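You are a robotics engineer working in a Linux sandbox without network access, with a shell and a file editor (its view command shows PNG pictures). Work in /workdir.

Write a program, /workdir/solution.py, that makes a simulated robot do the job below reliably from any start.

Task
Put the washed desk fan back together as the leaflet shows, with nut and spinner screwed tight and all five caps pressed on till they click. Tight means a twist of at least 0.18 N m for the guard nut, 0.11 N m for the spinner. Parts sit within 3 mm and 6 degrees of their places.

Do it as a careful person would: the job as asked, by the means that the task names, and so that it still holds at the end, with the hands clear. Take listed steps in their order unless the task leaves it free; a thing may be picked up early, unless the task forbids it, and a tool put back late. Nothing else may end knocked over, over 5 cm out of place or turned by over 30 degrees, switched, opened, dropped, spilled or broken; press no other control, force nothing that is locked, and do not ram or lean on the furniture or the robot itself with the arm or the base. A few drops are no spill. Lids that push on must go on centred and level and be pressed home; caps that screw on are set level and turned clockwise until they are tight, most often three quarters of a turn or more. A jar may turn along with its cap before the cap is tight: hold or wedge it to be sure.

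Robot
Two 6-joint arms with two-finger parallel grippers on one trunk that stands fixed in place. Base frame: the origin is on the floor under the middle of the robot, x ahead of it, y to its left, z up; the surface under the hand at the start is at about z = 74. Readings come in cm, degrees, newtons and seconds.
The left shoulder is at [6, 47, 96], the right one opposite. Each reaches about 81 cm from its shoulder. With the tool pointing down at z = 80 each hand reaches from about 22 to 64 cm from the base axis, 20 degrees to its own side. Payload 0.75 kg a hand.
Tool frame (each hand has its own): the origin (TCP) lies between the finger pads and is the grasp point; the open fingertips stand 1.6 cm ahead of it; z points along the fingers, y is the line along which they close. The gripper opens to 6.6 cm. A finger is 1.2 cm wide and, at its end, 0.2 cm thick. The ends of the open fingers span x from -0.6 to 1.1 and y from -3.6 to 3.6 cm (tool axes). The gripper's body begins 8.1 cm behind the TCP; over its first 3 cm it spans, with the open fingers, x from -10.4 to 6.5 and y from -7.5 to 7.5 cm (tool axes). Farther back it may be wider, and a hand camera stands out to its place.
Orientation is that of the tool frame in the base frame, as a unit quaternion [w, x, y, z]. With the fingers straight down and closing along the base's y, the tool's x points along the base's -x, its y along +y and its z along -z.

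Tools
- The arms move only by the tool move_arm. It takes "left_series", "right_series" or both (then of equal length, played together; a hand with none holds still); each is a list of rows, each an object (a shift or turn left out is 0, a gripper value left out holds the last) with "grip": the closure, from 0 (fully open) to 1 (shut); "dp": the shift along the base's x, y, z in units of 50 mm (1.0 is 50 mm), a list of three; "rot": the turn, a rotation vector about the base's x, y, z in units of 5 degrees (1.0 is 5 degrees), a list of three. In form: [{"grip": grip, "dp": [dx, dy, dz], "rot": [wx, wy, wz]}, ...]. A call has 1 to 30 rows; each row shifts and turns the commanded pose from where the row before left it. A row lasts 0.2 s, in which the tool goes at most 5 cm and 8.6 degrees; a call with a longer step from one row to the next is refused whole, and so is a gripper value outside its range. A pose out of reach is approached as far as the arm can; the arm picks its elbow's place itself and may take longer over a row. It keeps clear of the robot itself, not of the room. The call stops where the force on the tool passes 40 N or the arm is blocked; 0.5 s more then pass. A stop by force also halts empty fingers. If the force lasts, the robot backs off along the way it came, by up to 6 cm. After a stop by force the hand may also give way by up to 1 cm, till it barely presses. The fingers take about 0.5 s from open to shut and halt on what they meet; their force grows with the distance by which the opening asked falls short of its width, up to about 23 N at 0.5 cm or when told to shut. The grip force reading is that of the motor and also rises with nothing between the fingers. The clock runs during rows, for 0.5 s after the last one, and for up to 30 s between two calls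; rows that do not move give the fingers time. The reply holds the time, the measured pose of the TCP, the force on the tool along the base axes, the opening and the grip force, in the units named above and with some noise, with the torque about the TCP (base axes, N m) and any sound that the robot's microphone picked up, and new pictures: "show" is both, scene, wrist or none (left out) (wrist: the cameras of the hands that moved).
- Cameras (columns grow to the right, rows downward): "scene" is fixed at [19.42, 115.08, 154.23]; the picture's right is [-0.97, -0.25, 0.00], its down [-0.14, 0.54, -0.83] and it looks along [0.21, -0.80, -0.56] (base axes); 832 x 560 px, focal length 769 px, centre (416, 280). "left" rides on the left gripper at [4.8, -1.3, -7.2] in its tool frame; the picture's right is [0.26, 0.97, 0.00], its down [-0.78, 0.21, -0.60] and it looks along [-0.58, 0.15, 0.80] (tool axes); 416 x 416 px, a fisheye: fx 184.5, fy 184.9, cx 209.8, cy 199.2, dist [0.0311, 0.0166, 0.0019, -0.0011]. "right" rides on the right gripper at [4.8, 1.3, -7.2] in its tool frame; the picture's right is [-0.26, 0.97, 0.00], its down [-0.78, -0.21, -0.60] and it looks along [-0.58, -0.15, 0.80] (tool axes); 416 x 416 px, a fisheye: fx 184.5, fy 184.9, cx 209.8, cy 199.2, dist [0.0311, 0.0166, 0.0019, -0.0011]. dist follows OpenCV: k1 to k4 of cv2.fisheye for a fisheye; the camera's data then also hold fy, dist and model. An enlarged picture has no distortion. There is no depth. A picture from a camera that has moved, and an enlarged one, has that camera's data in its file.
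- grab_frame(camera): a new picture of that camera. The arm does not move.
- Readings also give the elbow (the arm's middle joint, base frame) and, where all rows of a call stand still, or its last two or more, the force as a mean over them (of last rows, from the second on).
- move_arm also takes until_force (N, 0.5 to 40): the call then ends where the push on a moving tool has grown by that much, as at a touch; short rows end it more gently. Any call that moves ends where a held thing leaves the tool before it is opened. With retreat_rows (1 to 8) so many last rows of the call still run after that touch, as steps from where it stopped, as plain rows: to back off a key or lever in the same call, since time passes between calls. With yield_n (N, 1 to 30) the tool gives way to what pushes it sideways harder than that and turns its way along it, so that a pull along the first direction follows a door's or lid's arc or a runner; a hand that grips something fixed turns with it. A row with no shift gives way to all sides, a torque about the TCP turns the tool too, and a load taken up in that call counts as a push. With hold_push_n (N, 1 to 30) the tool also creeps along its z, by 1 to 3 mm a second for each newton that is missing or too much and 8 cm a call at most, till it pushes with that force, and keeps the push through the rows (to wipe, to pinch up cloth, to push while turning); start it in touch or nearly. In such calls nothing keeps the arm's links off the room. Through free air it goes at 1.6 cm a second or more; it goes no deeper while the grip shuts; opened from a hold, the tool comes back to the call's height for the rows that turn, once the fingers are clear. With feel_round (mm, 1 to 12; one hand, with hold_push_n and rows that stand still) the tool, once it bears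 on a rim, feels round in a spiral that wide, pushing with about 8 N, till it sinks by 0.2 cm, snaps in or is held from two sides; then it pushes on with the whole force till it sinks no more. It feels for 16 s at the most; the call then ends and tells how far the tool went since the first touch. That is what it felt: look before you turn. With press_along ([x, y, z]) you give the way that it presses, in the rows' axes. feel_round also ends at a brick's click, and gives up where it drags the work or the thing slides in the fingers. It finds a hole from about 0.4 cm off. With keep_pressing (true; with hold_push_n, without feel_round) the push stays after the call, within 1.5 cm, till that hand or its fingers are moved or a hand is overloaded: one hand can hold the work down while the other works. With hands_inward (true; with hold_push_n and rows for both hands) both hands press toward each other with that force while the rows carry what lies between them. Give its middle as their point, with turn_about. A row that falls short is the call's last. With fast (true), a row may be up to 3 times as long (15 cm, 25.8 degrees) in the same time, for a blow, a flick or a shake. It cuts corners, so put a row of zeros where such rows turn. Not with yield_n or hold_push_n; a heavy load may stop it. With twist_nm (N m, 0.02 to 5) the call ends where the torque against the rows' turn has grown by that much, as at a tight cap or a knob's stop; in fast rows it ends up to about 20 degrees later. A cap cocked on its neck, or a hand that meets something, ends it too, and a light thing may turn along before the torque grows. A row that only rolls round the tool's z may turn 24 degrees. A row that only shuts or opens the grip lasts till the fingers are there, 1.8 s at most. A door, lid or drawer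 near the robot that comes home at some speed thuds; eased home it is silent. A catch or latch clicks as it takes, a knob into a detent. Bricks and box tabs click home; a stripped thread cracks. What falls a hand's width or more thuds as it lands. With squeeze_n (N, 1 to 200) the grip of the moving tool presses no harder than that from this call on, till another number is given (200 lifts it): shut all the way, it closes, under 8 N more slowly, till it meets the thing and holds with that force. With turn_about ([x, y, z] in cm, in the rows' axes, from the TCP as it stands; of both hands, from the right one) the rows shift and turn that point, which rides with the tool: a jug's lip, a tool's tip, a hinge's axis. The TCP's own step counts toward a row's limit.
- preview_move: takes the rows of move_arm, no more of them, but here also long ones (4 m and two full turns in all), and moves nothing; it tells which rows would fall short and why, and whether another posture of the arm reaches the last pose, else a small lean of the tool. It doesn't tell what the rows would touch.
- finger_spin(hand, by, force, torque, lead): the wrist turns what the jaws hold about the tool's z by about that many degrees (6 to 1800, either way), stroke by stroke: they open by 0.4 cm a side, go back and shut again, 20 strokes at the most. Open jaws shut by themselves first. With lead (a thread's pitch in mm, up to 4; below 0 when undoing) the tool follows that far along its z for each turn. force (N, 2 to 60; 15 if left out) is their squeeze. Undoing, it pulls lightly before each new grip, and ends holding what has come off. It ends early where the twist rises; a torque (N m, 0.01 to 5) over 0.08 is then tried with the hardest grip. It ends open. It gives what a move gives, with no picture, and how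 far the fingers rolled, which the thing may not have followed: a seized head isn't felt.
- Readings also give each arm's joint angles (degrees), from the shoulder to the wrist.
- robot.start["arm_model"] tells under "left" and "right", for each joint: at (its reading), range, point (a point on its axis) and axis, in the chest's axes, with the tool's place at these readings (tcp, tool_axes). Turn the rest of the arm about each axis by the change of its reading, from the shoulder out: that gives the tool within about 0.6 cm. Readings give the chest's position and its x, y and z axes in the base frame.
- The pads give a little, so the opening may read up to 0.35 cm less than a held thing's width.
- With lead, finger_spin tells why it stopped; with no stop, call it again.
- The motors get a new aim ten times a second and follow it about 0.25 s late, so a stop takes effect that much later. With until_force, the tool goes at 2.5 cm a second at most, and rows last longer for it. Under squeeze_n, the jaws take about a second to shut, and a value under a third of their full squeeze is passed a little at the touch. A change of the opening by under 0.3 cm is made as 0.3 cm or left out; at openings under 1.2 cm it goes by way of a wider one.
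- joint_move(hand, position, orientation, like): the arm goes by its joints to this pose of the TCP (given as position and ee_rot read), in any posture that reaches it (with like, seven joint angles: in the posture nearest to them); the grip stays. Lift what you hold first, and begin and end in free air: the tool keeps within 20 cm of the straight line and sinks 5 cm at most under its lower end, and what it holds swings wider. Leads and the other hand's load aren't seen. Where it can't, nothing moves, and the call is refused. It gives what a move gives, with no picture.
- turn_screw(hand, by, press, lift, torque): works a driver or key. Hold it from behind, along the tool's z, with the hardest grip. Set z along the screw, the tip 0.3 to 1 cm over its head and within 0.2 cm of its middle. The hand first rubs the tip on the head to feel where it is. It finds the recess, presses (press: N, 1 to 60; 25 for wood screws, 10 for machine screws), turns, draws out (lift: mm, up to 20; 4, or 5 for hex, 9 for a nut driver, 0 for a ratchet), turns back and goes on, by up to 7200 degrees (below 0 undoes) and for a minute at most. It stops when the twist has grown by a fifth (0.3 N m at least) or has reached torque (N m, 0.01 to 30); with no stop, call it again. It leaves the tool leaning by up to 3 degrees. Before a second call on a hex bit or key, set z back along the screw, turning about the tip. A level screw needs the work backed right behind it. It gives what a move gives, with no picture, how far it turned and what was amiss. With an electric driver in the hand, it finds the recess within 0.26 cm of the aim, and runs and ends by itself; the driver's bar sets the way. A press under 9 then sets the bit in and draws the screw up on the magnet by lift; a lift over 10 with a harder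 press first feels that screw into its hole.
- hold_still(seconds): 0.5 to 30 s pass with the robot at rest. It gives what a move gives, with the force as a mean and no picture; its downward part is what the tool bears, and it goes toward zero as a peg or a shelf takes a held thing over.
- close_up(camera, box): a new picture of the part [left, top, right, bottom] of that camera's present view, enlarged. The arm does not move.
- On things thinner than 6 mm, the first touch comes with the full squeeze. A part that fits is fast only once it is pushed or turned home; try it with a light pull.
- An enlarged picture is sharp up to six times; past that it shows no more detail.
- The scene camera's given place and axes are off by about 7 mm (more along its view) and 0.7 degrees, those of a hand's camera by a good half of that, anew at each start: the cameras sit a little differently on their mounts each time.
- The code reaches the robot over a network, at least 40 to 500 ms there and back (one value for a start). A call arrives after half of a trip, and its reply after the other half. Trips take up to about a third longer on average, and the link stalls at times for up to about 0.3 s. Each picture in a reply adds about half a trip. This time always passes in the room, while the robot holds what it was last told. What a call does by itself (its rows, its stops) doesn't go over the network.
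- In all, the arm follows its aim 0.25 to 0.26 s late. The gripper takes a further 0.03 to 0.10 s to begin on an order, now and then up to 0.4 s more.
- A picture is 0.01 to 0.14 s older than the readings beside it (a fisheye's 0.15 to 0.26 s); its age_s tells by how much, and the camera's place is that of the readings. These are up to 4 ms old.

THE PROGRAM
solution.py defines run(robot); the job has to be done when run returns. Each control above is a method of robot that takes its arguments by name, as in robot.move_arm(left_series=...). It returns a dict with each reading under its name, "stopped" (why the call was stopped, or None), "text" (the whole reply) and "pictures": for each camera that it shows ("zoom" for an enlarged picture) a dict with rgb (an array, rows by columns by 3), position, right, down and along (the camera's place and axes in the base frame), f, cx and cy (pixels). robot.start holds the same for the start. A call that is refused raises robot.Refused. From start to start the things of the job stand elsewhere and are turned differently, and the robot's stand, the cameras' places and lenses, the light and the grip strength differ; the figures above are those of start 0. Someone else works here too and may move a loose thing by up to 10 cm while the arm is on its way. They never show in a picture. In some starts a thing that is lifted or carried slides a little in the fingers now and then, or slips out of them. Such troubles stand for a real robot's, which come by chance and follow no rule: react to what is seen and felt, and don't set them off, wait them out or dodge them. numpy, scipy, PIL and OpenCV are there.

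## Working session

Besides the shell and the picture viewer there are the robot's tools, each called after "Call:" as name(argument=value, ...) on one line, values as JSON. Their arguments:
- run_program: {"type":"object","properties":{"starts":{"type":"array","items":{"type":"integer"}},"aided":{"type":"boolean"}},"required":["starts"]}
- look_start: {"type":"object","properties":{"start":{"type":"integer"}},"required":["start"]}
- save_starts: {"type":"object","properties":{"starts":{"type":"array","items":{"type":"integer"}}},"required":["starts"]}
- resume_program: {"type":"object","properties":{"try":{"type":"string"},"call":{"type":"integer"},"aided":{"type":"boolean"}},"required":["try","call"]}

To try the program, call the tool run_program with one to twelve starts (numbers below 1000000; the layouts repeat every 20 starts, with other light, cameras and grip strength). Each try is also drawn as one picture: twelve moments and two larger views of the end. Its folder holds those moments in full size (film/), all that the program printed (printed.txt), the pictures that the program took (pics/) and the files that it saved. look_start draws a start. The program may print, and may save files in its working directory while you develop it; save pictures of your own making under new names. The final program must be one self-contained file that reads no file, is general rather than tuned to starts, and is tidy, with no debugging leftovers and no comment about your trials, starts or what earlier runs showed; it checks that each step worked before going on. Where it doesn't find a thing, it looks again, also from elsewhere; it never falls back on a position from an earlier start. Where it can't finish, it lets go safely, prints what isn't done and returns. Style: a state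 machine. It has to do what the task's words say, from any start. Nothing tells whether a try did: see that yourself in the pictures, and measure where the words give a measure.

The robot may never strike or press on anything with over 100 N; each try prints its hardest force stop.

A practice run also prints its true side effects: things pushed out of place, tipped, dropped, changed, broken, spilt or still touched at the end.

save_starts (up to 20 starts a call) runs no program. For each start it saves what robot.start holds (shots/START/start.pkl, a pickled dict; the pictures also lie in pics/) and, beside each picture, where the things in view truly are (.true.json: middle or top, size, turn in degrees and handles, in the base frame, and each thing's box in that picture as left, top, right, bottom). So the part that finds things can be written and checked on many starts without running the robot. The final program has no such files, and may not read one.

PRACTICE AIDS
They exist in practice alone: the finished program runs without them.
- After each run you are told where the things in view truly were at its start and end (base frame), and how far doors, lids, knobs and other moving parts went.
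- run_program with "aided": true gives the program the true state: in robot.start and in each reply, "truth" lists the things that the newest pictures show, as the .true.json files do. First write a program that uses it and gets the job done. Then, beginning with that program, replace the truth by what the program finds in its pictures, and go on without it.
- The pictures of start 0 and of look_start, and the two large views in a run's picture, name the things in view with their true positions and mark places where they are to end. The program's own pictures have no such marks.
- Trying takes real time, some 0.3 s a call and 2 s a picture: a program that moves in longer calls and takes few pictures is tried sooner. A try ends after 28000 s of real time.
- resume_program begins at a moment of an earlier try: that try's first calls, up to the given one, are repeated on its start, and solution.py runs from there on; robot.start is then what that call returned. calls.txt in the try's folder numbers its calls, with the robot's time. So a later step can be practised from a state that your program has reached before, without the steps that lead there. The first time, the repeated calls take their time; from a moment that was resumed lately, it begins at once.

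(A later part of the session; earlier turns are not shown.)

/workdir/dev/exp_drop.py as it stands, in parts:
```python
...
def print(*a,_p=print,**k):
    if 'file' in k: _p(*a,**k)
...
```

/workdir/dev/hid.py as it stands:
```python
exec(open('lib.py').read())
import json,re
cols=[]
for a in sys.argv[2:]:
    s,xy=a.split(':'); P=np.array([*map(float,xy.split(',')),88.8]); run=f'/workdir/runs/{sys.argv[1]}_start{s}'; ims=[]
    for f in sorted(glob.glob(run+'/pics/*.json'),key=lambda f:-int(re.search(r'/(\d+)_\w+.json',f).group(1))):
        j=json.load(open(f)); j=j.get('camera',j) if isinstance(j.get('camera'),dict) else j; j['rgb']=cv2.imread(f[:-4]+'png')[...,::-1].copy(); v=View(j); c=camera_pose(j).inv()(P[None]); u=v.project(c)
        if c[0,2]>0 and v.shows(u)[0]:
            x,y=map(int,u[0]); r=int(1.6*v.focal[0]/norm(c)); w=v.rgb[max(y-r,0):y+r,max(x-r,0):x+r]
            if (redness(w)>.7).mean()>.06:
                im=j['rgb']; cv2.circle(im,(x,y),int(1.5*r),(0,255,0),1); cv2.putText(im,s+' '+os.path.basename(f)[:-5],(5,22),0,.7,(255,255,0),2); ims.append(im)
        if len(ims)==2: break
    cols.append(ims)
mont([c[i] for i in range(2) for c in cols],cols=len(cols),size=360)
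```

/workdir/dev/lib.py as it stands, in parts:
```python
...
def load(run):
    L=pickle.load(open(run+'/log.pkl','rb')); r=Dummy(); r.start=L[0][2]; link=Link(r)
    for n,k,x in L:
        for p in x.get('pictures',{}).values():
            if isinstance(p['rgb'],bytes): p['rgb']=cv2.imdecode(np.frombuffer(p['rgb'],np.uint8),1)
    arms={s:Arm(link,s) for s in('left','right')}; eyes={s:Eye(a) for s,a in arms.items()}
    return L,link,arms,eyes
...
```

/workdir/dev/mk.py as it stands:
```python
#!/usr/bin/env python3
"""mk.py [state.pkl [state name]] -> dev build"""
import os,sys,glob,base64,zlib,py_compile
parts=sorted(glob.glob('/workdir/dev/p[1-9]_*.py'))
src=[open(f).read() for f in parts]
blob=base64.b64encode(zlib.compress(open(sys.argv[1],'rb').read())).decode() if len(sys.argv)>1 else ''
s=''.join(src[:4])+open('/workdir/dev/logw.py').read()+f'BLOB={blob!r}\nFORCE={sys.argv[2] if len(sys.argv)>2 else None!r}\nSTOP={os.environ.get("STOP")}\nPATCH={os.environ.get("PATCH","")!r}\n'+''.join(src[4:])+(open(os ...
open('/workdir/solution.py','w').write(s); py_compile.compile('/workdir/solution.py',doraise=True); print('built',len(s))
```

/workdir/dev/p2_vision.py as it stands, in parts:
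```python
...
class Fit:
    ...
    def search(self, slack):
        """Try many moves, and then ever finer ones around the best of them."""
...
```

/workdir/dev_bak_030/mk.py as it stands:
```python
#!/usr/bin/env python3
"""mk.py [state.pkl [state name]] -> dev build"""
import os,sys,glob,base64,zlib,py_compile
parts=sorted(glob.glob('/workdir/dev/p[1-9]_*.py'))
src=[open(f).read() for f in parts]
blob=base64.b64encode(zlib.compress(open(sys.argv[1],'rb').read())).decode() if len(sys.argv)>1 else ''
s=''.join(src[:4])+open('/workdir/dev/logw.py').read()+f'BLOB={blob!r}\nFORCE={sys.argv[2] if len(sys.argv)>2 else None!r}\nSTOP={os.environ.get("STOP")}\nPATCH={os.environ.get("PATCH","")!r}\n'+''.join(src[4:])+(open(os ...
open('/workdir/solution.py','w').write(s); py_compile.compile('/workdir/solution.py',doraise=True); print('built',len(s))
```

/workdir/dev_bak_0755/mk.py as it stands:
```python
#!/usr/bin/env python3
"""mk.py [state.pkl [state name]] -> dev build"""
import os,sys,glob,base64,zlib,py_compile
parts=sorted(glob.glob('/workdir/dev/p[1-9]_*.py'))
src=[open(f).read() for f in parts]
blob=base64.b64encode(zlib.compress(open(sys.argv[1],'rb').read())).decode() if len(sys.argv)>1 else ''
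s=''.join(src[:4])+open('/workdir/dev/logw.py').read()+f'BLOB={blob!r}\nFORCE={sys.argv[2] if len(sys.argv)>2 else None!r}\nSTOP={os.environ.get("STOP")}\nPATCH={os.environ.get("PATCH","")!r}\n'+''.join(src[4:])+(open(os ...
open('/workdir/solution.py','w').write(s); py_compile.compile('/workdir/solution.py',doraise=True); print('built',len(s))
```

View /tmp/m.png

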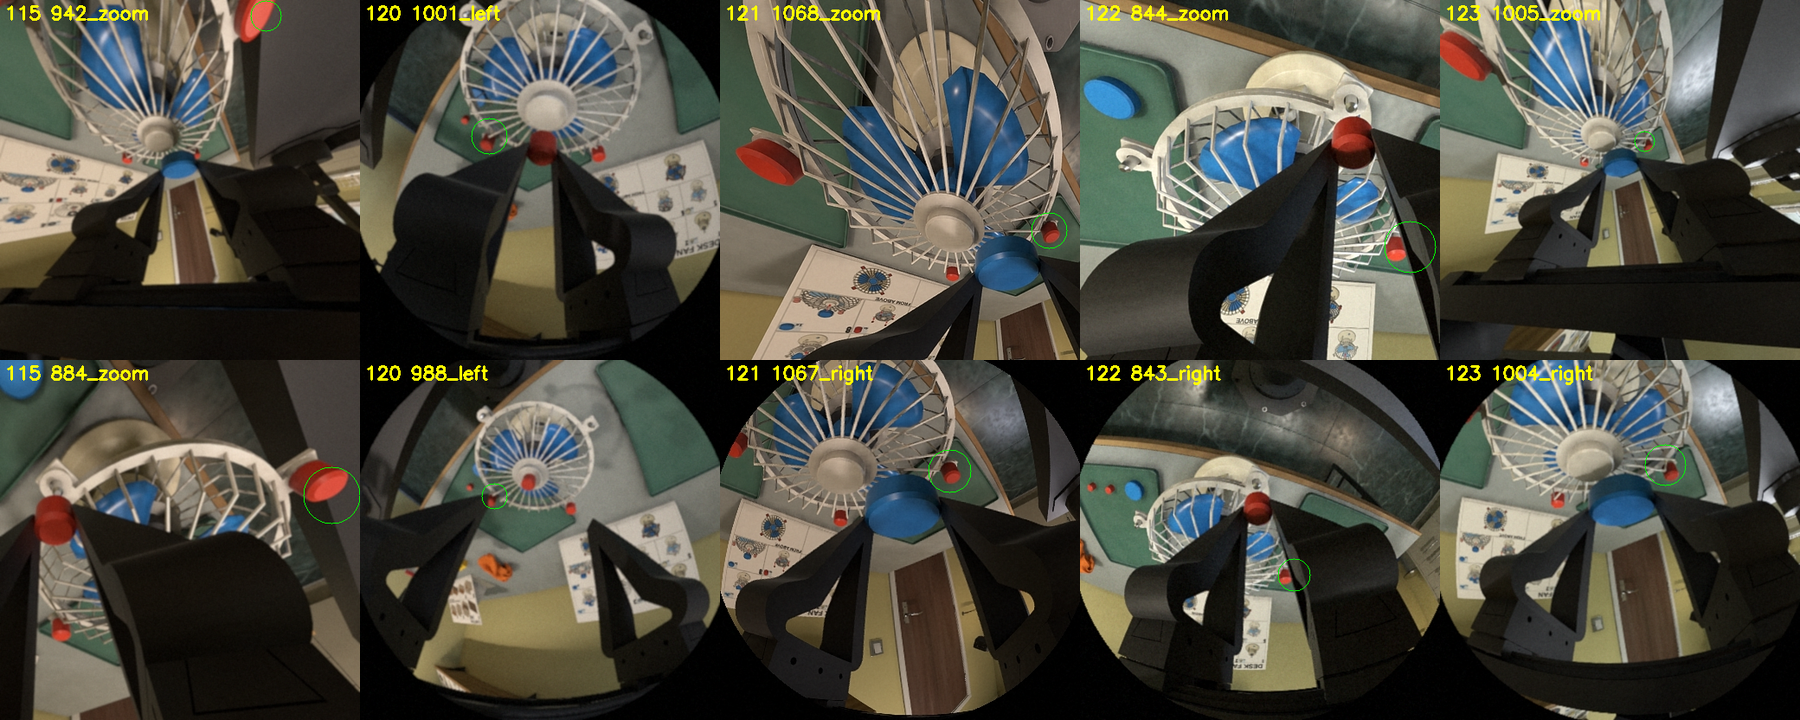

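```bash
cd /workdir/dev; cat > yaw.py <<'E'
import sys,glob,pickle,re,numpy as np
for run in sorted(glob.glob(f'/workdir/runs/{sys.argv[1]}*')):
    L=pickle.load(open(run+'/log.pkl','rb')); st={int(m[0]):m[1]+m[2] for m in re.findall(r'\[(\d+)\] === state (\w+) (\d+)',open(run+'/notes.txt').read())}
    cur=None; acc={}
    for i,(n,k,r) in enumerate(L):
        T={t['name']:t for t in r.get('truth',[])}
        if 'fan motor' in T and 'rear guard' in T and abs(T['rear guard']['centre'][2]-86.5)<.15 and np.hypot(*np.subtract(T['rear guard']['centre'],T['fan motor']['centre'])[:2])<1:
            acc.setdefault(cur if cur[-1] in '01' and cur[0] in 'ics' else cur[-1]+'_',[]).append((T['rear guard']['yaw']-T['fan motor']['yaw']+45)%90-45)
        cur=st.get(i,cur)
    print(run[-3:],' '.join(f'{k}:{np.mean(v):.1f}' for k,v in acc.items() if k[0] not in '5678'))
E
python3 yaw.py 030; python3 yaw.py 026
```

```text
100 insert0:0.8 check0:1.0 1_:1.0 carry1:1.0 insert1:1.0 screw1:0.6 check1:1.0 2_:1.0 3_:1.0 4_:1.0 9_:1.0 0_:1.0
101 insert0:-1.0 check0:-1.0 1_:-1.0 carry1:-1.0 insert1:-1.0 screw1:-0.0 check1:0.0 2_:0.0 3_:0.0 4_:0.0 9_:0.0 0_:0.0
102 insert0:0.0 check0:0.0 1_:0.0 carry1:0.0 insert1:0.0 screw1:0.4 check1:2.0 2_:2.0 3_:2.5 4_:3.0 9_:3.0 0_:3.0
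103 insert0:0.0 check0:0.0 1_:0.0 carry1:0.0 insert1:0.0 screw1:0.3 check1:0.0 2_:0.0 3_:0.4 4_:1.0 9_:1.0 0_:1.0
104 insert0:0.0 check0:0.0 1_:0.0 carry1:0.0 insert1:0.0 screw1:0.3 check1:1.0 2_:1.0 3_:1.0 4_:1.0 9_:1.0 0_:1.0
105 insert0:0.0 check0:0.0 1_:0.0 carry1:0.0 insert1:0.0 screw1:0.0 check1:0.0 2_:0.0 3_:0.0 4_:0.0 9_:0.0 0_:0.0
106 insert0:0.0 check0:0.0 1_:0.0 carry1:0.0 insert1:0.0 screw1:-0.0 check1:0.0 2_:0.0 3_:0.1 4_:0.0 9_:0.0 0_:0.0
107 insert0:0.0 check0:0.0 1_:0.0 carry1:0.0 insert1:0.0 screw1:-0.0 check1:0.0 2_:0.0 3_:-0.0 4_:0.0 9_:0.0 0_:0.0
108 insert0:0.0 check0:0.0 1_:0.0 carry1:0.0 insert1:0.0 screw1:-0.2 check1:0.0 2_:0.0 3_:-0.3 4_:0.0 9_:0.0 0_:0.0
109 insert0:0.0 check0:0.0 1_:0.0 carry1:0.0 insert1:0.0 screw1:0.2 check1:0.0 2_:0.0 3_:0.5 4_:1.0 9_:1.0 0_:1.0
110 insert0:0.0 check0:0.0 1_:0.0 carry1:0.0 insert1:0.0 screw1:-0.1 check1:-1.0 2_:-1.0 3_:-0.3 4_:0.0 9_:0.0 0_:0.0
111 insert0:0.0 check0:0.0 1_:0.0 carry1:0.0 insert1:0.0 screw1:0.3 check1:0.0 2_:0.0 3_:0.2 4_:0.0 9_:0.0 0_:0.0
t70 insert0:0.0 check0:0.0 1_:0.0 carry1:0.0 insert1:0.0 screw1:-0.2 check1:0.0 2_:0.0 3_:0.1 4_:0.0 9_:0.0 0_:0.0
t80 insert0:0.0 check0:0.0 1_:0.0 carry1:0.0 insert1:0.0 screw1:-0.0 check1:0.0 2_:0.0 3_:-0.1 4_:-1.0
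t81 insert0:-0.3 check0:-1.0 1_:-1.0 carry1:-1.0 insert1:-1.0 screw1:-0.2 check1:0.0 2_:0.0 3_:-0.0 4_:0.0 9_:0.0 0_:0.0
t82 
t83 insert0:0.0 check0:0.0 1_:0.0 carry1:0.0 insert1:0.0 screw1:0.0 check1:0.0 2_:0.0 3_:0.1 4_:0.0 9_:0.0 0_:0.0
t85 insert0:-0.6 check0:0.0 1_:0.0 carry1:0.0 insert1:0.0 screw1:-0.1 check1:0.0 2_:0.0 3_:0.0 4_:0.0
t86 insert0:0.0 check0:0.0 1_:0.0 carry1:0.0 insert1:0.0 screw1:0.0 check1:0.0 2_:0.0 3_:0.2 4_:1.0 9_:1.0 0_:1.0
t90 insert0:0.0 check0:0.0 1_:0.0 carry1:0.0 insert1:0.0 screw1:0.0 inspect1:0.0 check1:0.0 2_:0.0 3_:0.0 4_:0.0 9_:0.0 0_:0.0
t91 
t93 
t96 insert0:0.0 check0:0.0 1_:0.0 carry1:0.0 insert1:0.0 screw1:0.1 check1:1.0 2_:1.0 3_:1.2 4_:2.0 9_:1.0 0_:1.0
t98 insert0:0.0 check0:0.0 1_:0.0 carry1:0.0 insert1:0.4 screw1:0.8 check1:1.0 2_:1.0 3_:0.9 4_:1.0 9_:0.0 0_:0.0
```

```bash
cd /workdir/dev; python3 - <<'E'
import pickle,re,numpy as np
run='/workdir/runs/030_start102'
L=pickle.load(open(run+'/log.pkl','rb')); txt=open(run+'/notes.txt').read()
a=int(re.search(r'\[(\d+)\] === state screw 1',txt).group(1)); b=int(re.search(r'\[(\d+)\] === state check 1',txt).group(1))
print(re.findall(r'\] (screw .*)',txt))
for i in range(b-34,b+1):
    n,k,r=L[i]
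    if n!='move_arm': continue
    T={t['name']:t for t in r.get('truth',[])}
    if 'fan motor' in T: print(i,[(T[x]['centre'],T[x]['yaw'],T[x]['tilt']) for x in('fan motor','rear guard','guard nut') if x in T],r['right_opening'],r['right_wrist_torque'])
E
```

```text
['screw right 55.51 22.0 45 2.68', 'screw right 53.86 26.0 55 3.15']
400 [([40.2, -4.2, 82.0], -37.0, 0), ([40.2, -4.1, 86.5], -126.0, 0), ([40.2, -4.2, 85.1], -160.0, 0)] 6.55 [0.15, -0.22, 0.11]
401 [([40.2, -4.2, 82.0], -37.0, 0), ([40.2, -4.1, 86.5], -126.0, 0), ([40.2, -4.2, 85.1], -160.0, 0)] 6.55 [0.06, -0.24, -0.06]
404 [([40.2, -4.2, 82.0], -37.0, 0), ([40.2, -4.1, 86.5], -126.0, 0), ([40.2, -4.2, 85.1], -160.0, 0)] 6.55 [0.1, -0.32, -0.05]
405 [([40.2, -4.2, 82.0], -38.0, 0), ([40.2, -4.2, 86.5], -126.0, 0), ([40.2, -4.2, 85.1], -160.0, 0)] 4.94 [-0.16, 0.53, 0.16]
406 [([40.2, -4.2, 82.0], -37.0, 0), ([40.2, -4.2, 86.5], -126.0, 0), ([40.2, -4.2, 85.1], 155.0, 0)] 4.94 [0.21, -0.1, 0.04]
407 [([40.1, -4.3, 82.0], -37.0, 0), ([40.1, -4.3, 86.5], -126.0, 0), ([40.1, -4.3, 85.1], 111.0, 0)] 4.94 [0.13, 0.0, 0.12]
408 [([40.1, -4.3, 82.0], -37.0, 0), ([40.1, -4.3, 86.5], -126.0, 0), ([40.1, -4.3, 85.1], 111.0, 0)] 6.55 [0.29, -0.1, 0.05]
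409 [([40.1, -4.3, 82.0], -37.0, 0), ([40.1, -4.3, 86.5], -125.0, 0), ([40.1, -4.3, 85.1], 111.0, 0)] 6.53 [0.05, -0.24, -0.05]
412 [([40.1, -4.3, 82.0], -37.0, 0), ([40.1, -4.3, 86.5], -125.0, 0), ([40.1, -4.3, 85.1], 111.0, 0)] 6.53 [0.0, -0.18, -0.07]
413 [([40.1, -4.3, 82.0], -37.0, 0), ([40.1, -4.3, 86.5], -125.0, 0), ([40.1, -4.3, 85.1], 111.0, 0)] 6.53 [-0.03, 0.25, 0.03]
414 [([40.1, -4.3, 82.0], -37.0, 0), ([40.1, -4.3, 86.5], -125.0, 0), ([40.1, -4.3, 85.1], 111.0, 0)] 4.94 [0.06, -0.07, 0.07]
415 [([39.9, -4.3, 82.0], -36.0, 0), ([40.0, -4.3, 86.5], -124.0, 0), ([39.9, -4.3, 85.1], 67.0, 0)] 4.94 [-0.56, 0.1, 0.06]
416 [([39.9, -4.3, 82.0], -36.0, 0), ([40.0, -4.3, 86.5], -124.0, 0), ([39.9, -4.3, 85.1], 22.0, 0)] 4.91 [0.16, -0.37, 0.12]
417 [([39.9, -4.3, 82.0], -36.0, 0), ([40.0, -4.3, 86.5], -124.0, 0), ([39.9, -4.3, 85.1], 22.0, 0)] 6.53 [0.23, -0.21, 0.15]
418 [([39.9, -4.3, 82.0], -36.0, 0), ([39.9, -4.3, 86.5], -123.0, 0), ([39.9, -4.3, 85.1], 22.0, 0)] 6.53 [0.11, -0.31, -0.05]
421 [([40.0, -4.4, 82.0], -36.0, 0), ([40.0, -4.4, 86.5], -124.0, 0), ([40.0, -4.4, 85.1], 22.0, 0)] 4.94 [-0.14, 0.33, 0.11]
422 [([40.1, -4.7, 82.0], -39.0, 0), ([40.1, -4.7, 86.5], -126.0, 0), ([40.1, -4.7, 85.0], -23.0, 0)] 4.94 [0.27, -0.08, -0.01]
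423 [([40.0, -4.6, 82.0], -40.0, 0), ([40.0, -4.6, 86.5], -127.0, 0), ([40.0, -4.6, 85.1], -68.0, 0)] 4.94 [0.6, -0.23, 0.14]
424 [([40.0, -4.7, 82.0], -40.0, 0), ([40.0, -4.7, 86.5], -127.0, 0), ([40.0, -4.7, 85.0], -69.0, 0)] 6.53 [-0.19, 0.15, -0.11]
425 [([40.0, -4.7, 82.0], -40.0, 0), ([40.0, -4.7, 86.5], -127.0, 0), ([40.0, -4.7, 85.0], -69.0, 0)] 6.53 [0.16, -0.27, -0.11]
428 [([40.0, -4.7, 82.0], -40.0, 0), ([40.0, -4.7, 86.5], -127.0, 0), ([40.0, -4.7, 85.0], -69.0, 0)] 4.91 [-0.21, -0.33, -0.14]
429 [([39.7, -4.7, 82.0], -64.0, 0), ([39.7, -4.7, 86.5], -151.0, 0), ([39.7, -4.7, 85.0], -112.0, 0)] 4.91 [-0.04, 0.69, 0.45]
430 [([39.5, -4.4, 82.0], -106.0, 0), ([39.5, -4.4, 86.5], 166.0, 0), ([39.5, -4.4, 85.0], -156.0, 0)] 4.91 [0.63, -0.21, 0.59]
431 [([39.5, -4.4, 82.0], -106.0, 0), ([39.5, -4.4, 86.5], 166.0, 0), ([39.5, -4.4, 85.0], -156.0, 0)] 6.53 [0.21, -0.19, 0.15]
432 [([39.5, -4.4, 82.0], -106.0, 0), ([39.5, -4.4, 86.5], 166.0, 0), ([39.5, -4.4, 85.0], -156.0, 0)] 6.53 [0.31, -0.12, 0.06]
```

```bash
cd /workdir/dev; rm -rf /workdir/dev_bak_031; cp -r /workdir/dev /workdir/dev_bak_031; ./mk.py
```

```text
built 95822
```

Call:
run_program(starts=[4204,5305,6406,7507,8608,9709,10810,11911,13012,14113,15214,16316], aided=true)

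```text
start 4204: the program ran to its end; ended at 1798 s after 947 calls; force stops 0; side effects: none; picture: runs/032_start4204/film.png
truly, at the start (base frame, cm): fan motor middle [48.4, 6.6, 82.0], turned -93.0 degrees; rear guard middle [56.2, 29.2, 76.9], turned -87.0 degrees; fan rotor middle [38.9, 34.2, 75.8], turned -87.0 degrees; front guard middle [55.0, -20.0, 76.7], turned -86.0 degrees; guard nut middle [41.5, 22.0, 75.1], turned -87.0 degrees; spinner middle [40.5, -14.6, 75.2], turned -86.0 degrees; centre cap middle [34.1, -16.1, 75.1], turned -86.0 degrees; locking cap middle [41.1, -22.6, 75.1], turned -86.0 degrees; locking cap middle [41.5, -28.6, 75.1], turned -86.0 degrees; locking cap middle [35.1, -23.0, 75.1], turned -86.0 degrees; locking cap middle [35.6, -29.0, 75.1], turned -86.0 degrees; guard tray middle [47.6, -22.6, 74.7], turned -86.0 degrees; rotor tray middle [48.6, 31.3, 74.7], turned -87.0 degrees
truly, at the end (base frame, cm): fan motor middle [35.1, -3.5, 82.0], turned 132.0 degrees; rear guard middle [35.2, -3.5, 86.5], turned 133.0 degrees; fan rotor middle [34.7, -3.1, 87.5], turned 140.0 degrees; front guard middle [35.2, -3.5, 89.9], turned -47.0 degrees; guard nut middle [35.1, -3.5, 85.0], turned 84.0 degrees; spinner middle [35.1, -3.5, 89.7], turned 152.0 degrees; centre cap middle [35.2, -3.5, 92.0], turned -150.0 degrees; locking cap middle [44.9, -3.9, 88.8], turned 169.0 degrees; locking cap middle [35.5, 6.3, 88.8], turned 54.0 degrees; locking cap middle [34.8, -13.3, 88.8], turned -73.0 degrees; rotor tray middle [48.6, 31.3, 74.7], turned -87.0 degrees; polish tin middle [40.0, -70.0, 75.6], turned -90.0 degrees; steel wool box middle [49.0, -69.0, 76.0], turned -93.0 degrees; guard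 tray middle [47.5, -23.2, 74.7], turned -84.0 degrees; soap box middle [58.0, -69.0, 75.7], turned -86.0 degrees; orange cloth middle [71.3, -52.0, 76.6], its own corners [[78.7, -55.7, 74.3], [70.4, -47.3, 74.3], [61.6, -46.5, 74.3], [71.2, -64.4, 74.3]], 28% lying open
The fan is together.
wall 2841 cpu 117

start 5305: the program ran to its end; ended at 1772 s after 954 calls; force stops 0; side effects: none; picture: runs/032_start5305/film.png
truly, at the start (base frame, cm): fan motor middle [47.7, 0.9, 82.0], turned -96.0 degrees; rear guard middle [57.9, 23.1, 76.9], turned -90.0 degrees; fan rotor middle [41.0, 29.1, 75.8], turned -90.0 degrees; front guard middle [56.1, -25.2, 76.7], turned -89.0 degrees; guard nut middle [42.9, 16.8, 75.1], turned -90.0 degrees; spinner middle [42.1, -18.8, 75.2], turned -89.0 degrees; centre cap middle [35.6, -19.9, 75.1], turned -89.0 degrees; locking cap middle [42.2, -26.8, 75.1], turned -89.0 degrees; locking cap middle [42.2, -32.8, 75.1], turned -89.0 degrees; locking cap middle [36.2, -26.9, 75.1], turned -89.0 degrees; locking cap middle [36.2, -32.9, 75.1], turned -89.0 degrees; guard tray middle [48.7, -27.2, 74.7], turned -89.0 degrees; rotor tray middle [50.5, 25.7, 74.7], turned -90.0 degrees
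truly, at the end (base frame, cm): fan motor middle [35.5, -3.4, 82.0], turned 161.0 degrees; rear guard middle [35.5, -3.4, 86.5], turned 161.0 degrees; fan rotor middle [35.1, -3.0, 87.5], turned 140.0 degrees; front guard middle [35.6, -3.5, 89.9], turned -19.0 degrees; guard nut middle [35.5, -3.4, 85.0], turned 115.0 degrees; spinner middle [35.5, -3.4, 89.7], turned -139.0 degrees; centre cap middle [35.6, -3.5, 92.0], turned -166.0 degrees; locking cap middle [44.3, 0.8, 88.8], turned 38.0 degrees; locking cap middle [39.7, -12.3, 88.8], turned -35.0 degrees; locking cap middle [26.7, -7.7, 88.8], turned -61.0 degrees; locking cap middle [31.3, 5.4, 88.8], turned 83.0 degrees; guard tray middle [48.7, -27.2, 74.7], turned -89.0 degrees; rotor tray middle [50.5, 25.8, 74.7], turned -90.0 degrees; polish tin middle [40.0, -75.0, 75.6], turned -90.0 degrees; steel wool box middle [49.0, -74.0, 76.0], turned -93.0 degrees; orange cloth middle [71.3, -57.0, 76.6], its own corners [[78.7, -60.7, 74.3], [70.4, -52.3, 74.3], [61.6, -51.5, 74.3], [71.2, -69.4, 74.3]], 28% lying open
Trouble: the left arm stopped in row 17 (left hand): the held thing left the tool; the commanded pose is now the measured one.
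The fan is together.
wall 2819 cpu 134

start 6406: the program ran to its end; ended at 1770 s after 907 calls; force stops 0; side effects: none; picture: runs/032_start6406/film.png
truly, at the start (base frame, cm): fan motor middle [44.9, -3.5, 82.0], turned -89.0 degrees; rear guard middle [49.5, 18.7, 76.9], turned -89.0 degrees; fan rotor middle [32.4, 24.2, 75.8], turned -89.0 degrees; front guard middle [49.4, -27.0, 76.7], turned -89.0 degrees; guard nut middle [34.6, 11.9, 75.1], turned -89.0 degrees; spinner middle [35.3, -20.6, 75.2], turned -89.0 degrees; centre cap middle [28.8, -21.7, 75.1], turned -89.0 degrees; locking cap middle [35.4, -28.6, 75.1], turned -89.0 degrees; locking cap middle [35.5, -34.6, 75.1], turned -89.0 degrees; locking cap middle [29.4, -28.6, 75.1], turned -89.0 degrees; locking cap middle [29.5, -34.6, 75.1], turned -89.0 degrees; rotor tray middle [42.0, 21.0, 74.7], turned -89.0 degrees; guard tray middle [41.9, -29.0, 74.7], turned -89.0 degrees
truly, at the end (base frame, cm): fan motor middle [34.3, -3.9, 82.0], turned -154.0 degrees; rear guard middle [34.3, -3.9, 86.5], turned -64.0 degrees; fan rotor middle [33.8, -3.5, 87.5], turned 143.0 degrees; front guard middle [34.3, -4.0, 89.9], turned -64.0 degrees; guard nut middle [34.3, -3.9, 85.0], turned -114.0 degrees; spinner middle [34.3, -3.9, 89.7], turned -104.0 degrees; centre cap middle [34.3, -4.0, 92.0], turned -51.0 degrees; locking cap middle [43.6, -7.1, 88.8], turned -43.0 degrees; locking cap middle [37.5, 5.4, 88.8], turned 48.0 degrees; locking cap middle [25.1, -0.8, 88.8], turned -60.0 degrees; locking cap middle [31.2, -13.2, 88.8], turned 12.0 degrees; guard tray middle [41.9, -29.0, 74.7], turned -89.0 degrees; rotor tray middle [42.0, 21.0, 74.7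], turned -89.0 degrees; orange cloth middle [66.3, -62.0, 76.6], its own corners [[73.7, -65.7, 74.3], [65.4, -57.3, 74.3], [56.6, -56.5, 74.3], [66.2, -74.4, 74.3]], 28% lying open; steel wool box middle [44.0, -79.0, 76.0], turned -93.0 degrees; polish tin middle [35.0, -80.0, 75.6], turned -90.0 degrees
The fan is together.
wall 2827 cpu 117

start 7507: the program ran to its end; ended at 1816 s after 985 calls; force stops 0; side effects: none; picture: runs/032_start7507/film.png
truly, at the start (base frame, cm): fan motor middle [47.3, 10.2, 82.0], turned -104.0 degrees; rear guard middle [57.0, 33.4, 76.9], turned -86.0 degrees; fan rotor middle [39.7, 38.1, 75.8], turned -86.0 degrees; front guard middle [55.3, -14.3, 76.7], turned -92.0 degrees; guard nut middle [42.5, 25.9, 75.1], turned -86.0 degrees; spinner middle [41.5, -7.4, 75.2], turned -92.0 degrees; centre cap middle [35.0, -8.2, 75.1], turned -92.0 degrees; locking cap middle [41.3, -15.4, 75.1], turned -92.0 degrees; locking cap middle [41.1, -21.4, 75.1], turned -92.0 degrees; locking cap middle [35.3, -15.3, 75.1], turned -92.0 degrees; locking cap middle [35.1, -21.3, 75.1], turned -92.0 degrees; guard tray middle [47.8, -16.1, 74.7], turned -92.0 degrees; rotor tray middle [49.4, 35.4, 74.7], turned -86.0 degrees
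truly, at the end (base frame, cm): fan motor middle [36.7, 5.8, 82.0], turned -177.0 degrees; rear guard middle [36.7, 5.9, 86.5], turned -177.0 degrees; fan rotor middle [36.1, 5.5, 87.5], turned -159.0 degrees; front guard middle [36.7, 5.8, 89.9], turned -87.0 degrees; guard nut middle [36.7, 5.8, 85.0], turned 175.0 degrees; spinner middle [36.7, 5.8, 89.7], turned -145.0 degrees; centre cap middle [36.7, 5.8, 92.0], turned -175.0 degrees; locking cap middle [43.2, 13.2, 88.8], turned -16.0 degrees; locking cap middle [29.4, 12.4, 88.8], turned 155.0 degrees; locking cap middle [44.0, -0.7, 88.8], turned 36.0 degrees; polish tin middle [40.0, -65.0, 75.6], turned -90.0 degrees; rotor tray middle [49.4, 35.4, 74.7], turned -86.0 degrees; steel wool box middle [49.0, -64.0, 76.0], turned -93.0 degrees; soap box middle [58.0, -64.0, 75.7], turned -86.0 degrees; orange cloth middle [71.3, -47.0, 76.6], its own corners [[78.7, -50.7, 74.3], [70.4, -42.2, 74.3], [61.6, -41.5, 74.3], [71.2, -59.4, 74.3]], 28% lying open; guard tray middle [47.8, -16.1, 74.7], turned -92.0 degrees
truly, parts that move: brown carton left wall turns from 90 (shut) to 0 (open) degrees: 2 at the start, 2 to 2 on the way, 2 at the end; brown carton left bottom flap turns from 90 (shut) to 0 (open) degrees: 0 at the start, 0 to 0 on the way, 0 at the end
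Trouble: the rear guard is not where it was.
Trouble: the locking cap does not click.
The fan is together.
wall 3065 cpu 138

start 8608: the program ran to its end; ended at 1688 s after 974 calls; force stops 0; side effects: none; picture: runs/032_start8608/film.png
truly, at the start (base frame, cm): fan motor middle [43.2, 2.3, 82.0], turned -91.0 degrees; rear guard middle [51.3, 24.5, 76.9], turned -92.0 degrees; fan rotor middle [34.5, 30.9, 75.8], turned -92.0 degrees; front guard middle [51.3, -22.7, 76.7], turned -88.0 degrees; guard nut middle [36.1, 18.5, 75.1], turned -92.0 degrees; spinner middle [37.1, -16.7, 75.2], turned -88.0 degrees; centre cap middle [30.6, -18.0, 75.1], turned -88.0 degrees; locking cap middle [37.4, -24.7, 75.1], turned -88.0 degrees; locking cap middle [37.6, -30.7, 75.1], turned -88.0 degrees; locking cap middle [31.4, -25.0, 75.1], turned -88.0 degrees; locking cap middle [31.6, -31.0, 75.1], turned -88.0 degrees; rotor tray middle [43.9, 27.2, 74.7], turned -92.0 degrees; guard tray middle [43.9, -25.0, 74.7], turned -88.0 degrees
truly, at the end (base frame, cm): fan motor middle [31.9, -2.7, 82.0], turned 167.0 degrees; rear guard middle [31.9, -2.8, 86.5], turned 167.0 degrees; fan rotor middle [31.3, -2.8, 87.5], turned -172.0 degrees; front guard middle [31.9, -2.8, 89.9], turned -13.0 degrees; guard nut middle [31.9, -2.7, 85.0], turned 147.0 degrees; spinner middle [31.9, -2.7, 89.7], turned -150.0 degrees; centre cap middle [31.9, -2.8, 92.0], turned -168.0 degrees; locking cap middle [23.6, -8.0, 88.8], turned -57.0 degrees; locking cap middle [37.1, -11.1, 88.8], turned -36.0 degrees; locking cap middle [26.7, 5.5, 88.9], turned 40.0 degrees; locking cap middle [40.2, 2.4, 88.8], turned 78.0 degrees; rotor tray middle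 [43.9, 27.2, 74.7], turned -92.0 degrees; guard tray middle [43.9, -25.0, 74.7], turned -88.0 degrees; steel wool box middle [44.0, -74.0, 76.0], turned -93.0 degrees; polish tin middle [35.0, -75.0, 75.6], turned -90.0 degrees; orange cloth middle [66.3, -57.0, 76.6], its own corners [[73.7, -60.7, 74.3], [65.4, -52.3, 74.3], [56.6, -51.5, 74.3], [66.2, -69.4, 74.3]], 28% lying open
Trouble: the right arm fell short.
Trouble: the right arm fell short.
Trouble: the left arm stopped in row 7 (left hand): the held thing left the tool; the commanded pose is now the measured one.
Trouble: the left arm stopped in row 7 (left hand): the held thing left the tool; the commanded pose is now the measured one.
The fan is together.
wall 2668 cpu 135

start 9709: the program ran to its end; ended at 1576 s after 903 calls; force stops 0; side effects: none; picture: runs/032_start9709/film.png
truly, at the start (base frame, cm): fan motor middle [47.3, -3.4, 82.0], turned -84.0 degrees; rear guard middle [55.0, 19.0, 76.9], turned -90.0 degrees; fan rotor middle [38.0, 24.8, 75.8], turned -90.0 degrees; front guard middle [55.3, -30.9, 76.7], turned -93.0 degrees; guard nut middle [40.1, 12.4, 75.1], turned -90.0 degrees; spinner middle [41.7, -23.7, 75.2], turned -93.0 degrees; centre cap middle [35.1, -24.3, 75.1], turned -93.0 degrees; locking cap middle [41.2, -31.7, 75.1], turned -93.0 degrees; locking cap middle [40.9, -37.7, 75.1], turned -93.0 degrees; locking cap middle [35.2, -31.3, 75.1], turned -93.0 degrees; locking cap middle [34.9, -37.3, 75.1], turned -93.0 degrees; rotor tray middle [47.5, 21.5, 74.7], turned -90.0 degrees; guard tray middle [47.7, -32.5, 74.7], turned -93.0 degrees
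truly, at the end (base frame, cm): fan motor middle [35.4, -3.7, 82.0], turned -85.0 degrees; rear guard middle [35.5, -3.7, 86.5], turned -175.0 degrees; fan rotor middle [34.9, -3.5, 87.5], turned 163.0 degrees; front guard middle [35.4, -3.8, 89.9], turned -85.0 degrees; guard nut middle [35.4, -3.7, 85.0], turned -138.0 degrees; spinner middle [35.4, -3.7, 89.7], turned -77.0 degrees; centre cap middle [35.4, -3.8, 92.0], turned -48.0 degrees; locking cap middle [41.8, 3.8, 88.8], turned 43.0 degrees; locking cap middle [28.0, 2.6, 88.8], turned -24.0 degrees; locking cap middle [29.1, -11.2, 88.8], turned -63.0 degrees; locking cap middle [43.0, -10.0, 88.8], turned -21.0 degrees; guard tray middle [47.7, -32.5, 74.7], turned -93.0 degrees; rotor tray middle [47.5, 21.5, 74.7], turned -90.0 degrees; polish tin middle [40.0, -80.0, 75.6], turned -90.0 degrees; steel wool box middle [49.0, -79.0, 76.0], turned -93.0 degrees; orange cloth middle [71.3, -62.0, 76.6], its own corners [[78.7, -65.7, 74.3], [70.4, -57.3, 74.3], [61.6, -56.5, 74.3], [71.2, -74.4, 74.3]], 28% lying open
The fan is together.
wall 2487 cpu 113

start 10810: the program ran to its end; ended at 1884 s after 968 calls; force stops 0; side effects: none; picture: runs/032_start10810/film.png
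truly, at the start (base frame, cm): fan motor middle [43.7, 7.0, 82.0], turned -95.0 degrees; rear guard middle [51.9, 29.4, 76.9], turned -87.0 degrees; fan rotor middle [34.7, 34.5, 75.8], turned -87.0 degrees; front guard middle [51.5, -21.1, 76.7], turned -93.0 degrees; guard nut middle [37.2, 22.3, 75.1], turned -87.0 degrees; spinner middle [37.8, -14.0, 75.2], turned -93.0 degrees; centre cap middle [31.3, -14.7, 75.1], turned -93.0 degrees; locking cap middle [37.4, -22.0, 75.1], turned -93.0 degrees; locking cap middle [37.1, -28.0, 75.1], turned -93.0 degrees; locking cap middle [31.4, -21.7, 75.1], turned -93.0 degrees; locking cap middle [31.2, -27.7, 75.1], turned -93.0 degrees; rotor tray middle [44.3, 31.6, 74.7], turned -87.0 degrees; guard tray middle [43.9, -22.8, 74.7], turned -93.0 degrees
truly, at the end (base frame, cm): fan motor middle [30.4, -2.3, 82.0], turned 169.0 degrees; rear guard middle [30.4, -2.3, 86.5], turned 169.0 degrees; fan rotor middle [30.2, -2.9, 87.5], turned -115.0 degrees; front guard middle [30.3, -2.4, 89.9], turned -101.0 degrees; guard nut middle [30.4, -2.3, 85.0], turned 162.0 degrees; spinner middle [30.4, -2.3, 89.7], turned -152.0 degrees; centre cap middle [30.3, -2.4, 92.0], turned -171.0 degrees; locking cap middle [35.8, -10.5, 88.8], turned -47.0 degrees; locking cap middle [22.2, -7.8, 88.8], turned -54.0 degrees; locking cap middle [25.0, 5.8, 88.8], turned 18.0 degrees; locking cap middle [38.5, 3.1, 88.8], turned 35.0 degrees; rotor tray middle [44.3, 31.6, 74.7], turned -87.0 degrees; steel wool box middle [44.0, -69.0, 76.0], turned -93.0 degrees; polish tin middle [35.0, -70.0, 75.6], turned -90.0 degrees; guard tray middle [43.9, -23.5, 74.7], turned -91.0 degrees; soap box middle [53.0, -69.0, 75.7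], turned -86.0 degrees
Trouble: the rotor is not where it was.
The fan is together.
wall 3178 cpu 123

start 11911: the program ran to its end; ended at 2023 s after 1000 calls; force stops 0; side effects: none; picture: runs/032_start11911/film.png
truly, at the start (base frame, cm): fan motor middle [54.8, 0.1, 82.0], turned -90.0 degrees; rear guard middle [59.6, 24.9, 76.9], turned -91.0 degrees; fan rotor middle [42.7, 31.0, 75.8], turned -91.0 degrees; front guard middle [62.3, -25.9, 76.7], turned -93.0 degrees; guard nut middle [44.5, 18.6, 75.1], turned -91.0 degrees; spinner middle [48.7, -18.7, 75.2], turned -93.0 degrees; centre cap middle [42.2, -19.3, 75.1], turned -93.0 degrees; locking cap middle [48.2, -26.6, 75.1], turned -93.0 degrees; locking cap middle [47.9, -32.6, 75.1], turned -93.0 degrees; locking cap middle [42.3, -26.3, 75.1], turned -93.0 degrees; locking cap middle [41.9, -32.3, 75.1], turned -93.0 degrees; guard tray middle [54.7, -27.5, 74.7], turned -93.0 degrees; rotor tray middle [52.1, 27.5, 74.7], turned -91.0 degrees
truly, at the end (base frame, cm): fan motor middle [40.3, -6.1, 82.0], turned -164.0 degrees; rear guard middle [40.4, -6.1, 86.5], turned -164.0 degrees; fan rotor middle [40.1, -5.5, 87.5], turned 116.0 degrees; front guard middle [40.4, -6.1, 89.9], turned -74.0 degrees; guard nut middle [40.3, -6.1, 85.0], turned 157.0 degrees; spinner middle [40.3, -6.1, 89.7], turned -122.0 degrees; centre cap middle [40.4, -6.1, 92.0], turned -155.0 degrees; locking cap middle [48.9, -10.8, 88.8], turned -33.0 degrees; locking cap middle [45.1, 2.5, 88.8], turned 24.0 degrees; locking cap middle [35.6, -14.7, 88.8], turned -73.0 degrees; locking cap middle [31.8, -1.3, 88.8], turned -54.0 degrees; rotor tray middle [52.1, 27.5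, 74.7], turned -91.0 degrees; guard tray middle [54.7, -27.6, 74.7], turned -93.0 degrees; polish tin middle [45.0, -75.0, 75.6], turned -90.0 degrees; steel wool box middle [54.0, -74.0, 76.0], turned -93.0 degrees
Trouble: the guard nut is not where it was.
The fan is together.
wall 3117 cpu 120

start 13012: the program ran to its end; ended at 1483 s after 882 calls; force stops 0; side effects: none; picture: runs/032_start13012/film.png
truly, at the start (base frame, cm): fan motor middle [43.4, 0.0, 82.0], turned -83.0 degrees; rear guard middle [49.5, 25.5, 76.9], turned -88.0 degrees; fan rotor middle [32.3, 30.9, 75.8], turned -88.0 degrees; front guard middle [51.6, -24.5, 76.7], turned -94.0 degrees; guard nut middle [34.7, 18.6, 75.1], turned -88.0 degrees; spinner middle [38.1, -17.0, 75.2], turned -94.0 degrees; centre cap middle [31.6, -17.5, 75.1], turned -94.0 degrees; locking cap middle [37.5, -24.9, 75.1], turned -94.0 degrees; locking cap middle [37.1, -30.9, 75.1], turned -94.0 degrees; locking cap middle [31.5, -24.5, 75.1], turned -94.0 degrees; locking cap middle [31.1, -30.5, 75.1], turned -94.0 degrees; rotor tray middle [41.9, 27.8, 74.7], turned -88.0 degrees; guard tray middle [44.0, -25.9, 74.7], turned -94.0 degrees
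truly, at the end (base frame, cm): fan motor middle [31.6, -2.2, 82.0], turned -154.0 degrees; rear guard middle [31.7, -2.2, 86.5], turned -154.0 degrees; fan rotor middle [31.0, -2.4, 87.5], turned -164.0 degrees; front guard middle [31.7, -2.2, 89.9], turned -64.0 degrees; guard nut middle [31.6, -2.2, 85.0], turned 174.0 degrees; spinner middle [31.6, -2.2, 89.7], turned -109.0 degrees; centre cap middle [31.7, -2.2, 92.0], turned -173.0 degrees; locking cap middle [28.5, -11.4, 88.8], turned -72.0 degrees; locking cap middle [41.0, -5.3, 88.8], turned -12.0 degrees; locking cap middle [22.4, 1.0, 88.8], turned -64.0 degrees; locking cap middle [34.9, 7.1, 88.8], turned 53.0 degrees; rotor tray middle [41.9, 27.8, 74.7], turned -88.0 degrees; guard tray middle [44.0, -25.9, 74.7], turned -94.0 degrees; steel wool box middle [44.0, -74.0, 76.0], turned -93.0 degrees; polish tin middle [35.0, -75.0, 75.6], turned -90.0 degrees; orange cloth middle [66.3, -57.0, 76.6], its own corners [[73.7, -60.7, 74.3], [65.4, -52.3, 74.3], [56.6, -51.5, 74.3], [66.2, -69.4, 74.3]], 28% lying open
The fan is together.
wall 2562 cpu 117

start 14113: the program ran to its end; ended at 1766 s after 1027 calls; force stops 0; side effects: none; picture: runs/032_start14113/film.png
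truly, at the start (base frame, cm): fan motor middle [54.0, 0.2, 82.0], turned -72.0 degrees; rear guard middle [61.2, 23.3, 76.9], turned -93.0 degrees; fan rotor middle [44.5, 29.9, 75.8], turned -93.0 degrees; front guard middle [62.3, -22.9, 76.7], turned -90.0 degrees; guard nut middle [45.9, 17.5, 75.1], turned -93.0 degrees; spinner middle [48.2, -16.5, 75.2], turned -90.0 degrees; centre cap middle [41.7, -17.6, 75.1], turned -90.0 degrees; locking cap middle [48.3, -24.5, 75.1], turned -90.0 degrees; locking cap middle [48.3, -30.5, 75.1], turned -90.0 degrees; locking cap middle [42.3, -24.6, 75.1], turned -90.0 degrees; locking cap middle [42.3, -30.6, 75.1], turned -90.0 degrees; guard tray middle [54.8, -25.0, 74.7], turned -90.0 degrees; rotor tray middle [53.9, 26.1, 74.7], turned -93.0 degrees
truly, at the end (base frame, cm): fan motor middle [39.3, -2.6, 82.0], turned -155.0 degrees; rear guard middle [39.3, -2.6, 86.5], turned 115.0 degrees; fan rotor middle [39.3, -1.9, 87.5], turned 85.0 degrees; front guard middle [39.3, -2.6, 89.9], turned -66.0 degrees; guard nut middle [39.3, -2.6, 85.0], turned -170.0 degrees; spinner middle [39.3, -2.6, 89.7], turned -148.0 degrees; centre cap middle [39.3, -2.6, 92.0], turned -136.0 degrees; locking cap middle [42.7, 6.6, 88.8], turned 27.0 degrees; locking cap middle [48.5, -6.0, 88.8], turned -36.0 degrees; locking cap middle [35.9, -11.8, 88.8], turned -71.0 degrees; locking cap middle [30.1, 0.8, 88.8], turned -20.0 degrees; rotor tray middle [53.9, 26.1, 74.7], turned -93.0 degrees; guard tray middle [54.8, -25.0, 74.7], turned -90.0 degrees; polish tin middle [45.0, -75.0, 75.6], turned -90.0 degrees; steel wool box middle [54.0, -74.0, 76.0], turned -93.0 degrees
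The fan is together.
wall 2891 cpu 115

start 15214: the program ran to its end; ended at 1705 s after 1009 calls; force stops 0; side effects: none; picture: runs/032_start15214/film.png
truly, at the start (base frame, cm): fan motor middle [47.9, 9.6, 82.0], turned -97.0 degrees; rear guard middle [57.0, 34.1, 76.9], turned -87.0 degrees; fan rotor middle [39.8, 39.1, 75.8], turned -87.0 degrees; front guard middle [55.2, -13.2, 76.7], turned -93.0 degrees; guard nut middle [42.3, 26.9, 75.1], turned -87.0 degrees; spinner middle [41.6, -5.9, 75.2], turned -93.0 degrees; centre cap middle [35.1, -6.5, 75.1], turned -93.0 degrees; locking cap middle [41.2, -13.9, 75.1], turned -93.0 degrees; locking cap middle [40.8, -19.9, 75.1], turned -93.0 degrees; locking cap middle [35.2, -13.5, 75.1], turned -93.0 degrees; locking cap middle [34.8, -19.5, 75.1], turned -93.0 degrees; rotor tray middle [49.4, 36.2, 74.7], turned -87.0 degrees; guard tray middle [47.6, -14.8, 74.7], turned -93.0 degrees
truly, at the end (base frame, cm): fan motor middle [35.4, 8.9, 82.0], turned -150.0 degrees; rear guard middle [35.4, 8.9, 86.5], turned -150.0 degrees; fan rotor middle [35.1, 8.3, 87.5], turned -118.0 degrees; front guard middle [35.4, 8.8, 89.9], turned -60.0 degrees; guard nut middle [35.4, 8.9, 85.0], turned -176.0 degrees; spinner middle [35.4, 8.9, 89.7], turned -144.0 degrees; centre cap middle [35.4, 8.8, 92.0], turned -160.0 degrees; locking cap middle [37.9, 18.4, 88.8], turned -19.0 degrees; locking cap middle [32.9, -0.6, 88.8], turned -70.0 degrees; locking cap middle [25.9, 11.4, 88.8], turned 34.0 degrees; locking cap middle [44.9, 6.4, 88.8], turned 67.0 degrees; polish tin middle [40.0, -65.0, 75.6], turned -90.0 degrees; rotor tray middle [49.4, 36.2, 74.7], turned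 -87.0 degrees; steel wool box middle [49.0, -64.0, 76.0], turned -93.0 degrees; soap box middle [58.0, -64.0, 75.7], turned -86.0 degrees; orange cloth middle [71.3, -47.0, 76.6], its own corners [[78.7, -50.7, 74.3], [70.4, -42.3, 74.3], [61.6, -41.5, 74.3], [71.2, -59.4, 74.3]], 28% lying open
Trouble: the rotor is not where it was.
The fan is together.
wall 2928 cpu 120

start 16316: the program ran to its end; ended at 1914 s after 1072 calls; force stops 0; side effects: none; picture: runs/032_start16316/film.png
truly, at the start (base frame, cm): fan motor middle [52.5, 10.8, 82.0], turned -104.0 degrees; rear guard middle [62.5, 34.4, 76.9], turned -91.0 degrees; fan rotor middle [45.6, 40.5, 75.8], turned -91.0 degrees; front guard middle [59.6, -15.7, 76.7], turned -89.0 degrees; guard nut middle [47.4, 28.1, 75.1], turned -91.0 degrees; spinner middle [45.5, -9.5, 75.2], turned -89.0 degrees; centre cap middle [39.0, -10.6, 75.1], turned -89.0 degrees; locking cap middle [45.6, -17.5, 75.1], turned -89.0 degrees; locking cap middle [45.8, -23.5, 75.1], turned -89.0 degrees; locking cap middle [39.6, -17.6, 75.1], turned -89.0 degrees; locking cap middle [39.8, -23.6, 75.1], turned -89.0 degrees; guard tray middle [52.2, -17.9, 74.7], turned -89.0 degrees; rotor tray middle [55.1, 37.0, 74.7], turned -91.0 degrees
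truly, at the end (base frame, cm): fan motor middle [40.1, 3.6, 82.0], turned 163.0 degrees; rear guard middle [40.1, 3.6, 86.5], turned 166.0 degrees; fan rotor middle [39.5, 3.3, 87.5], turned -159.0 degrees; front guard middle [40.0, 3.6, 89.9], turned -104.0 degrees; guard nut middle [40.1, 3.6, 85.0], turned 153.0 degrees; spinner middle [40.1, 3.6, 89.7], turned -115.0 degrees; centre cap middle [40.0, 3.6, 92.0], turned -156.0 degrees; locking cap middle [48.5, 8.6, 88.8], turned 6.0 degrees; locking cap middle [31.7, -1.5, 88.8], turned -69.0 degrees; locking cap middle [35.0, 12.0, 88.8], turned 54.0 degrees; polish tin middle [45.0, -65.0, 75.6], turned -90.0 degrees; rotor tray middle [55.1, 37.0, 74.7], turned -91.0 degrees; steel wool box middle [54.0, -64.0, 76.0], turned -93.0 degrees; soap box middle [63.0, -64.0, 75.7], turned -86.0 degrees; guard tray middle [52.2, -17.9, 74.7], turned -89.0 degrees; brown carton left bottom flap middle [42.5, -82.0, 74.8], turned to 0.0 degrees (shut 90.0, open 0.0)
truly, parts that move: brown carton left bottom flap turns from 90 (shut) to 0 (open) degrees: 0 at the start, 0 to 0 on the way, 0 at the end
The fan is together.
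wall 3010 cpu 122
```

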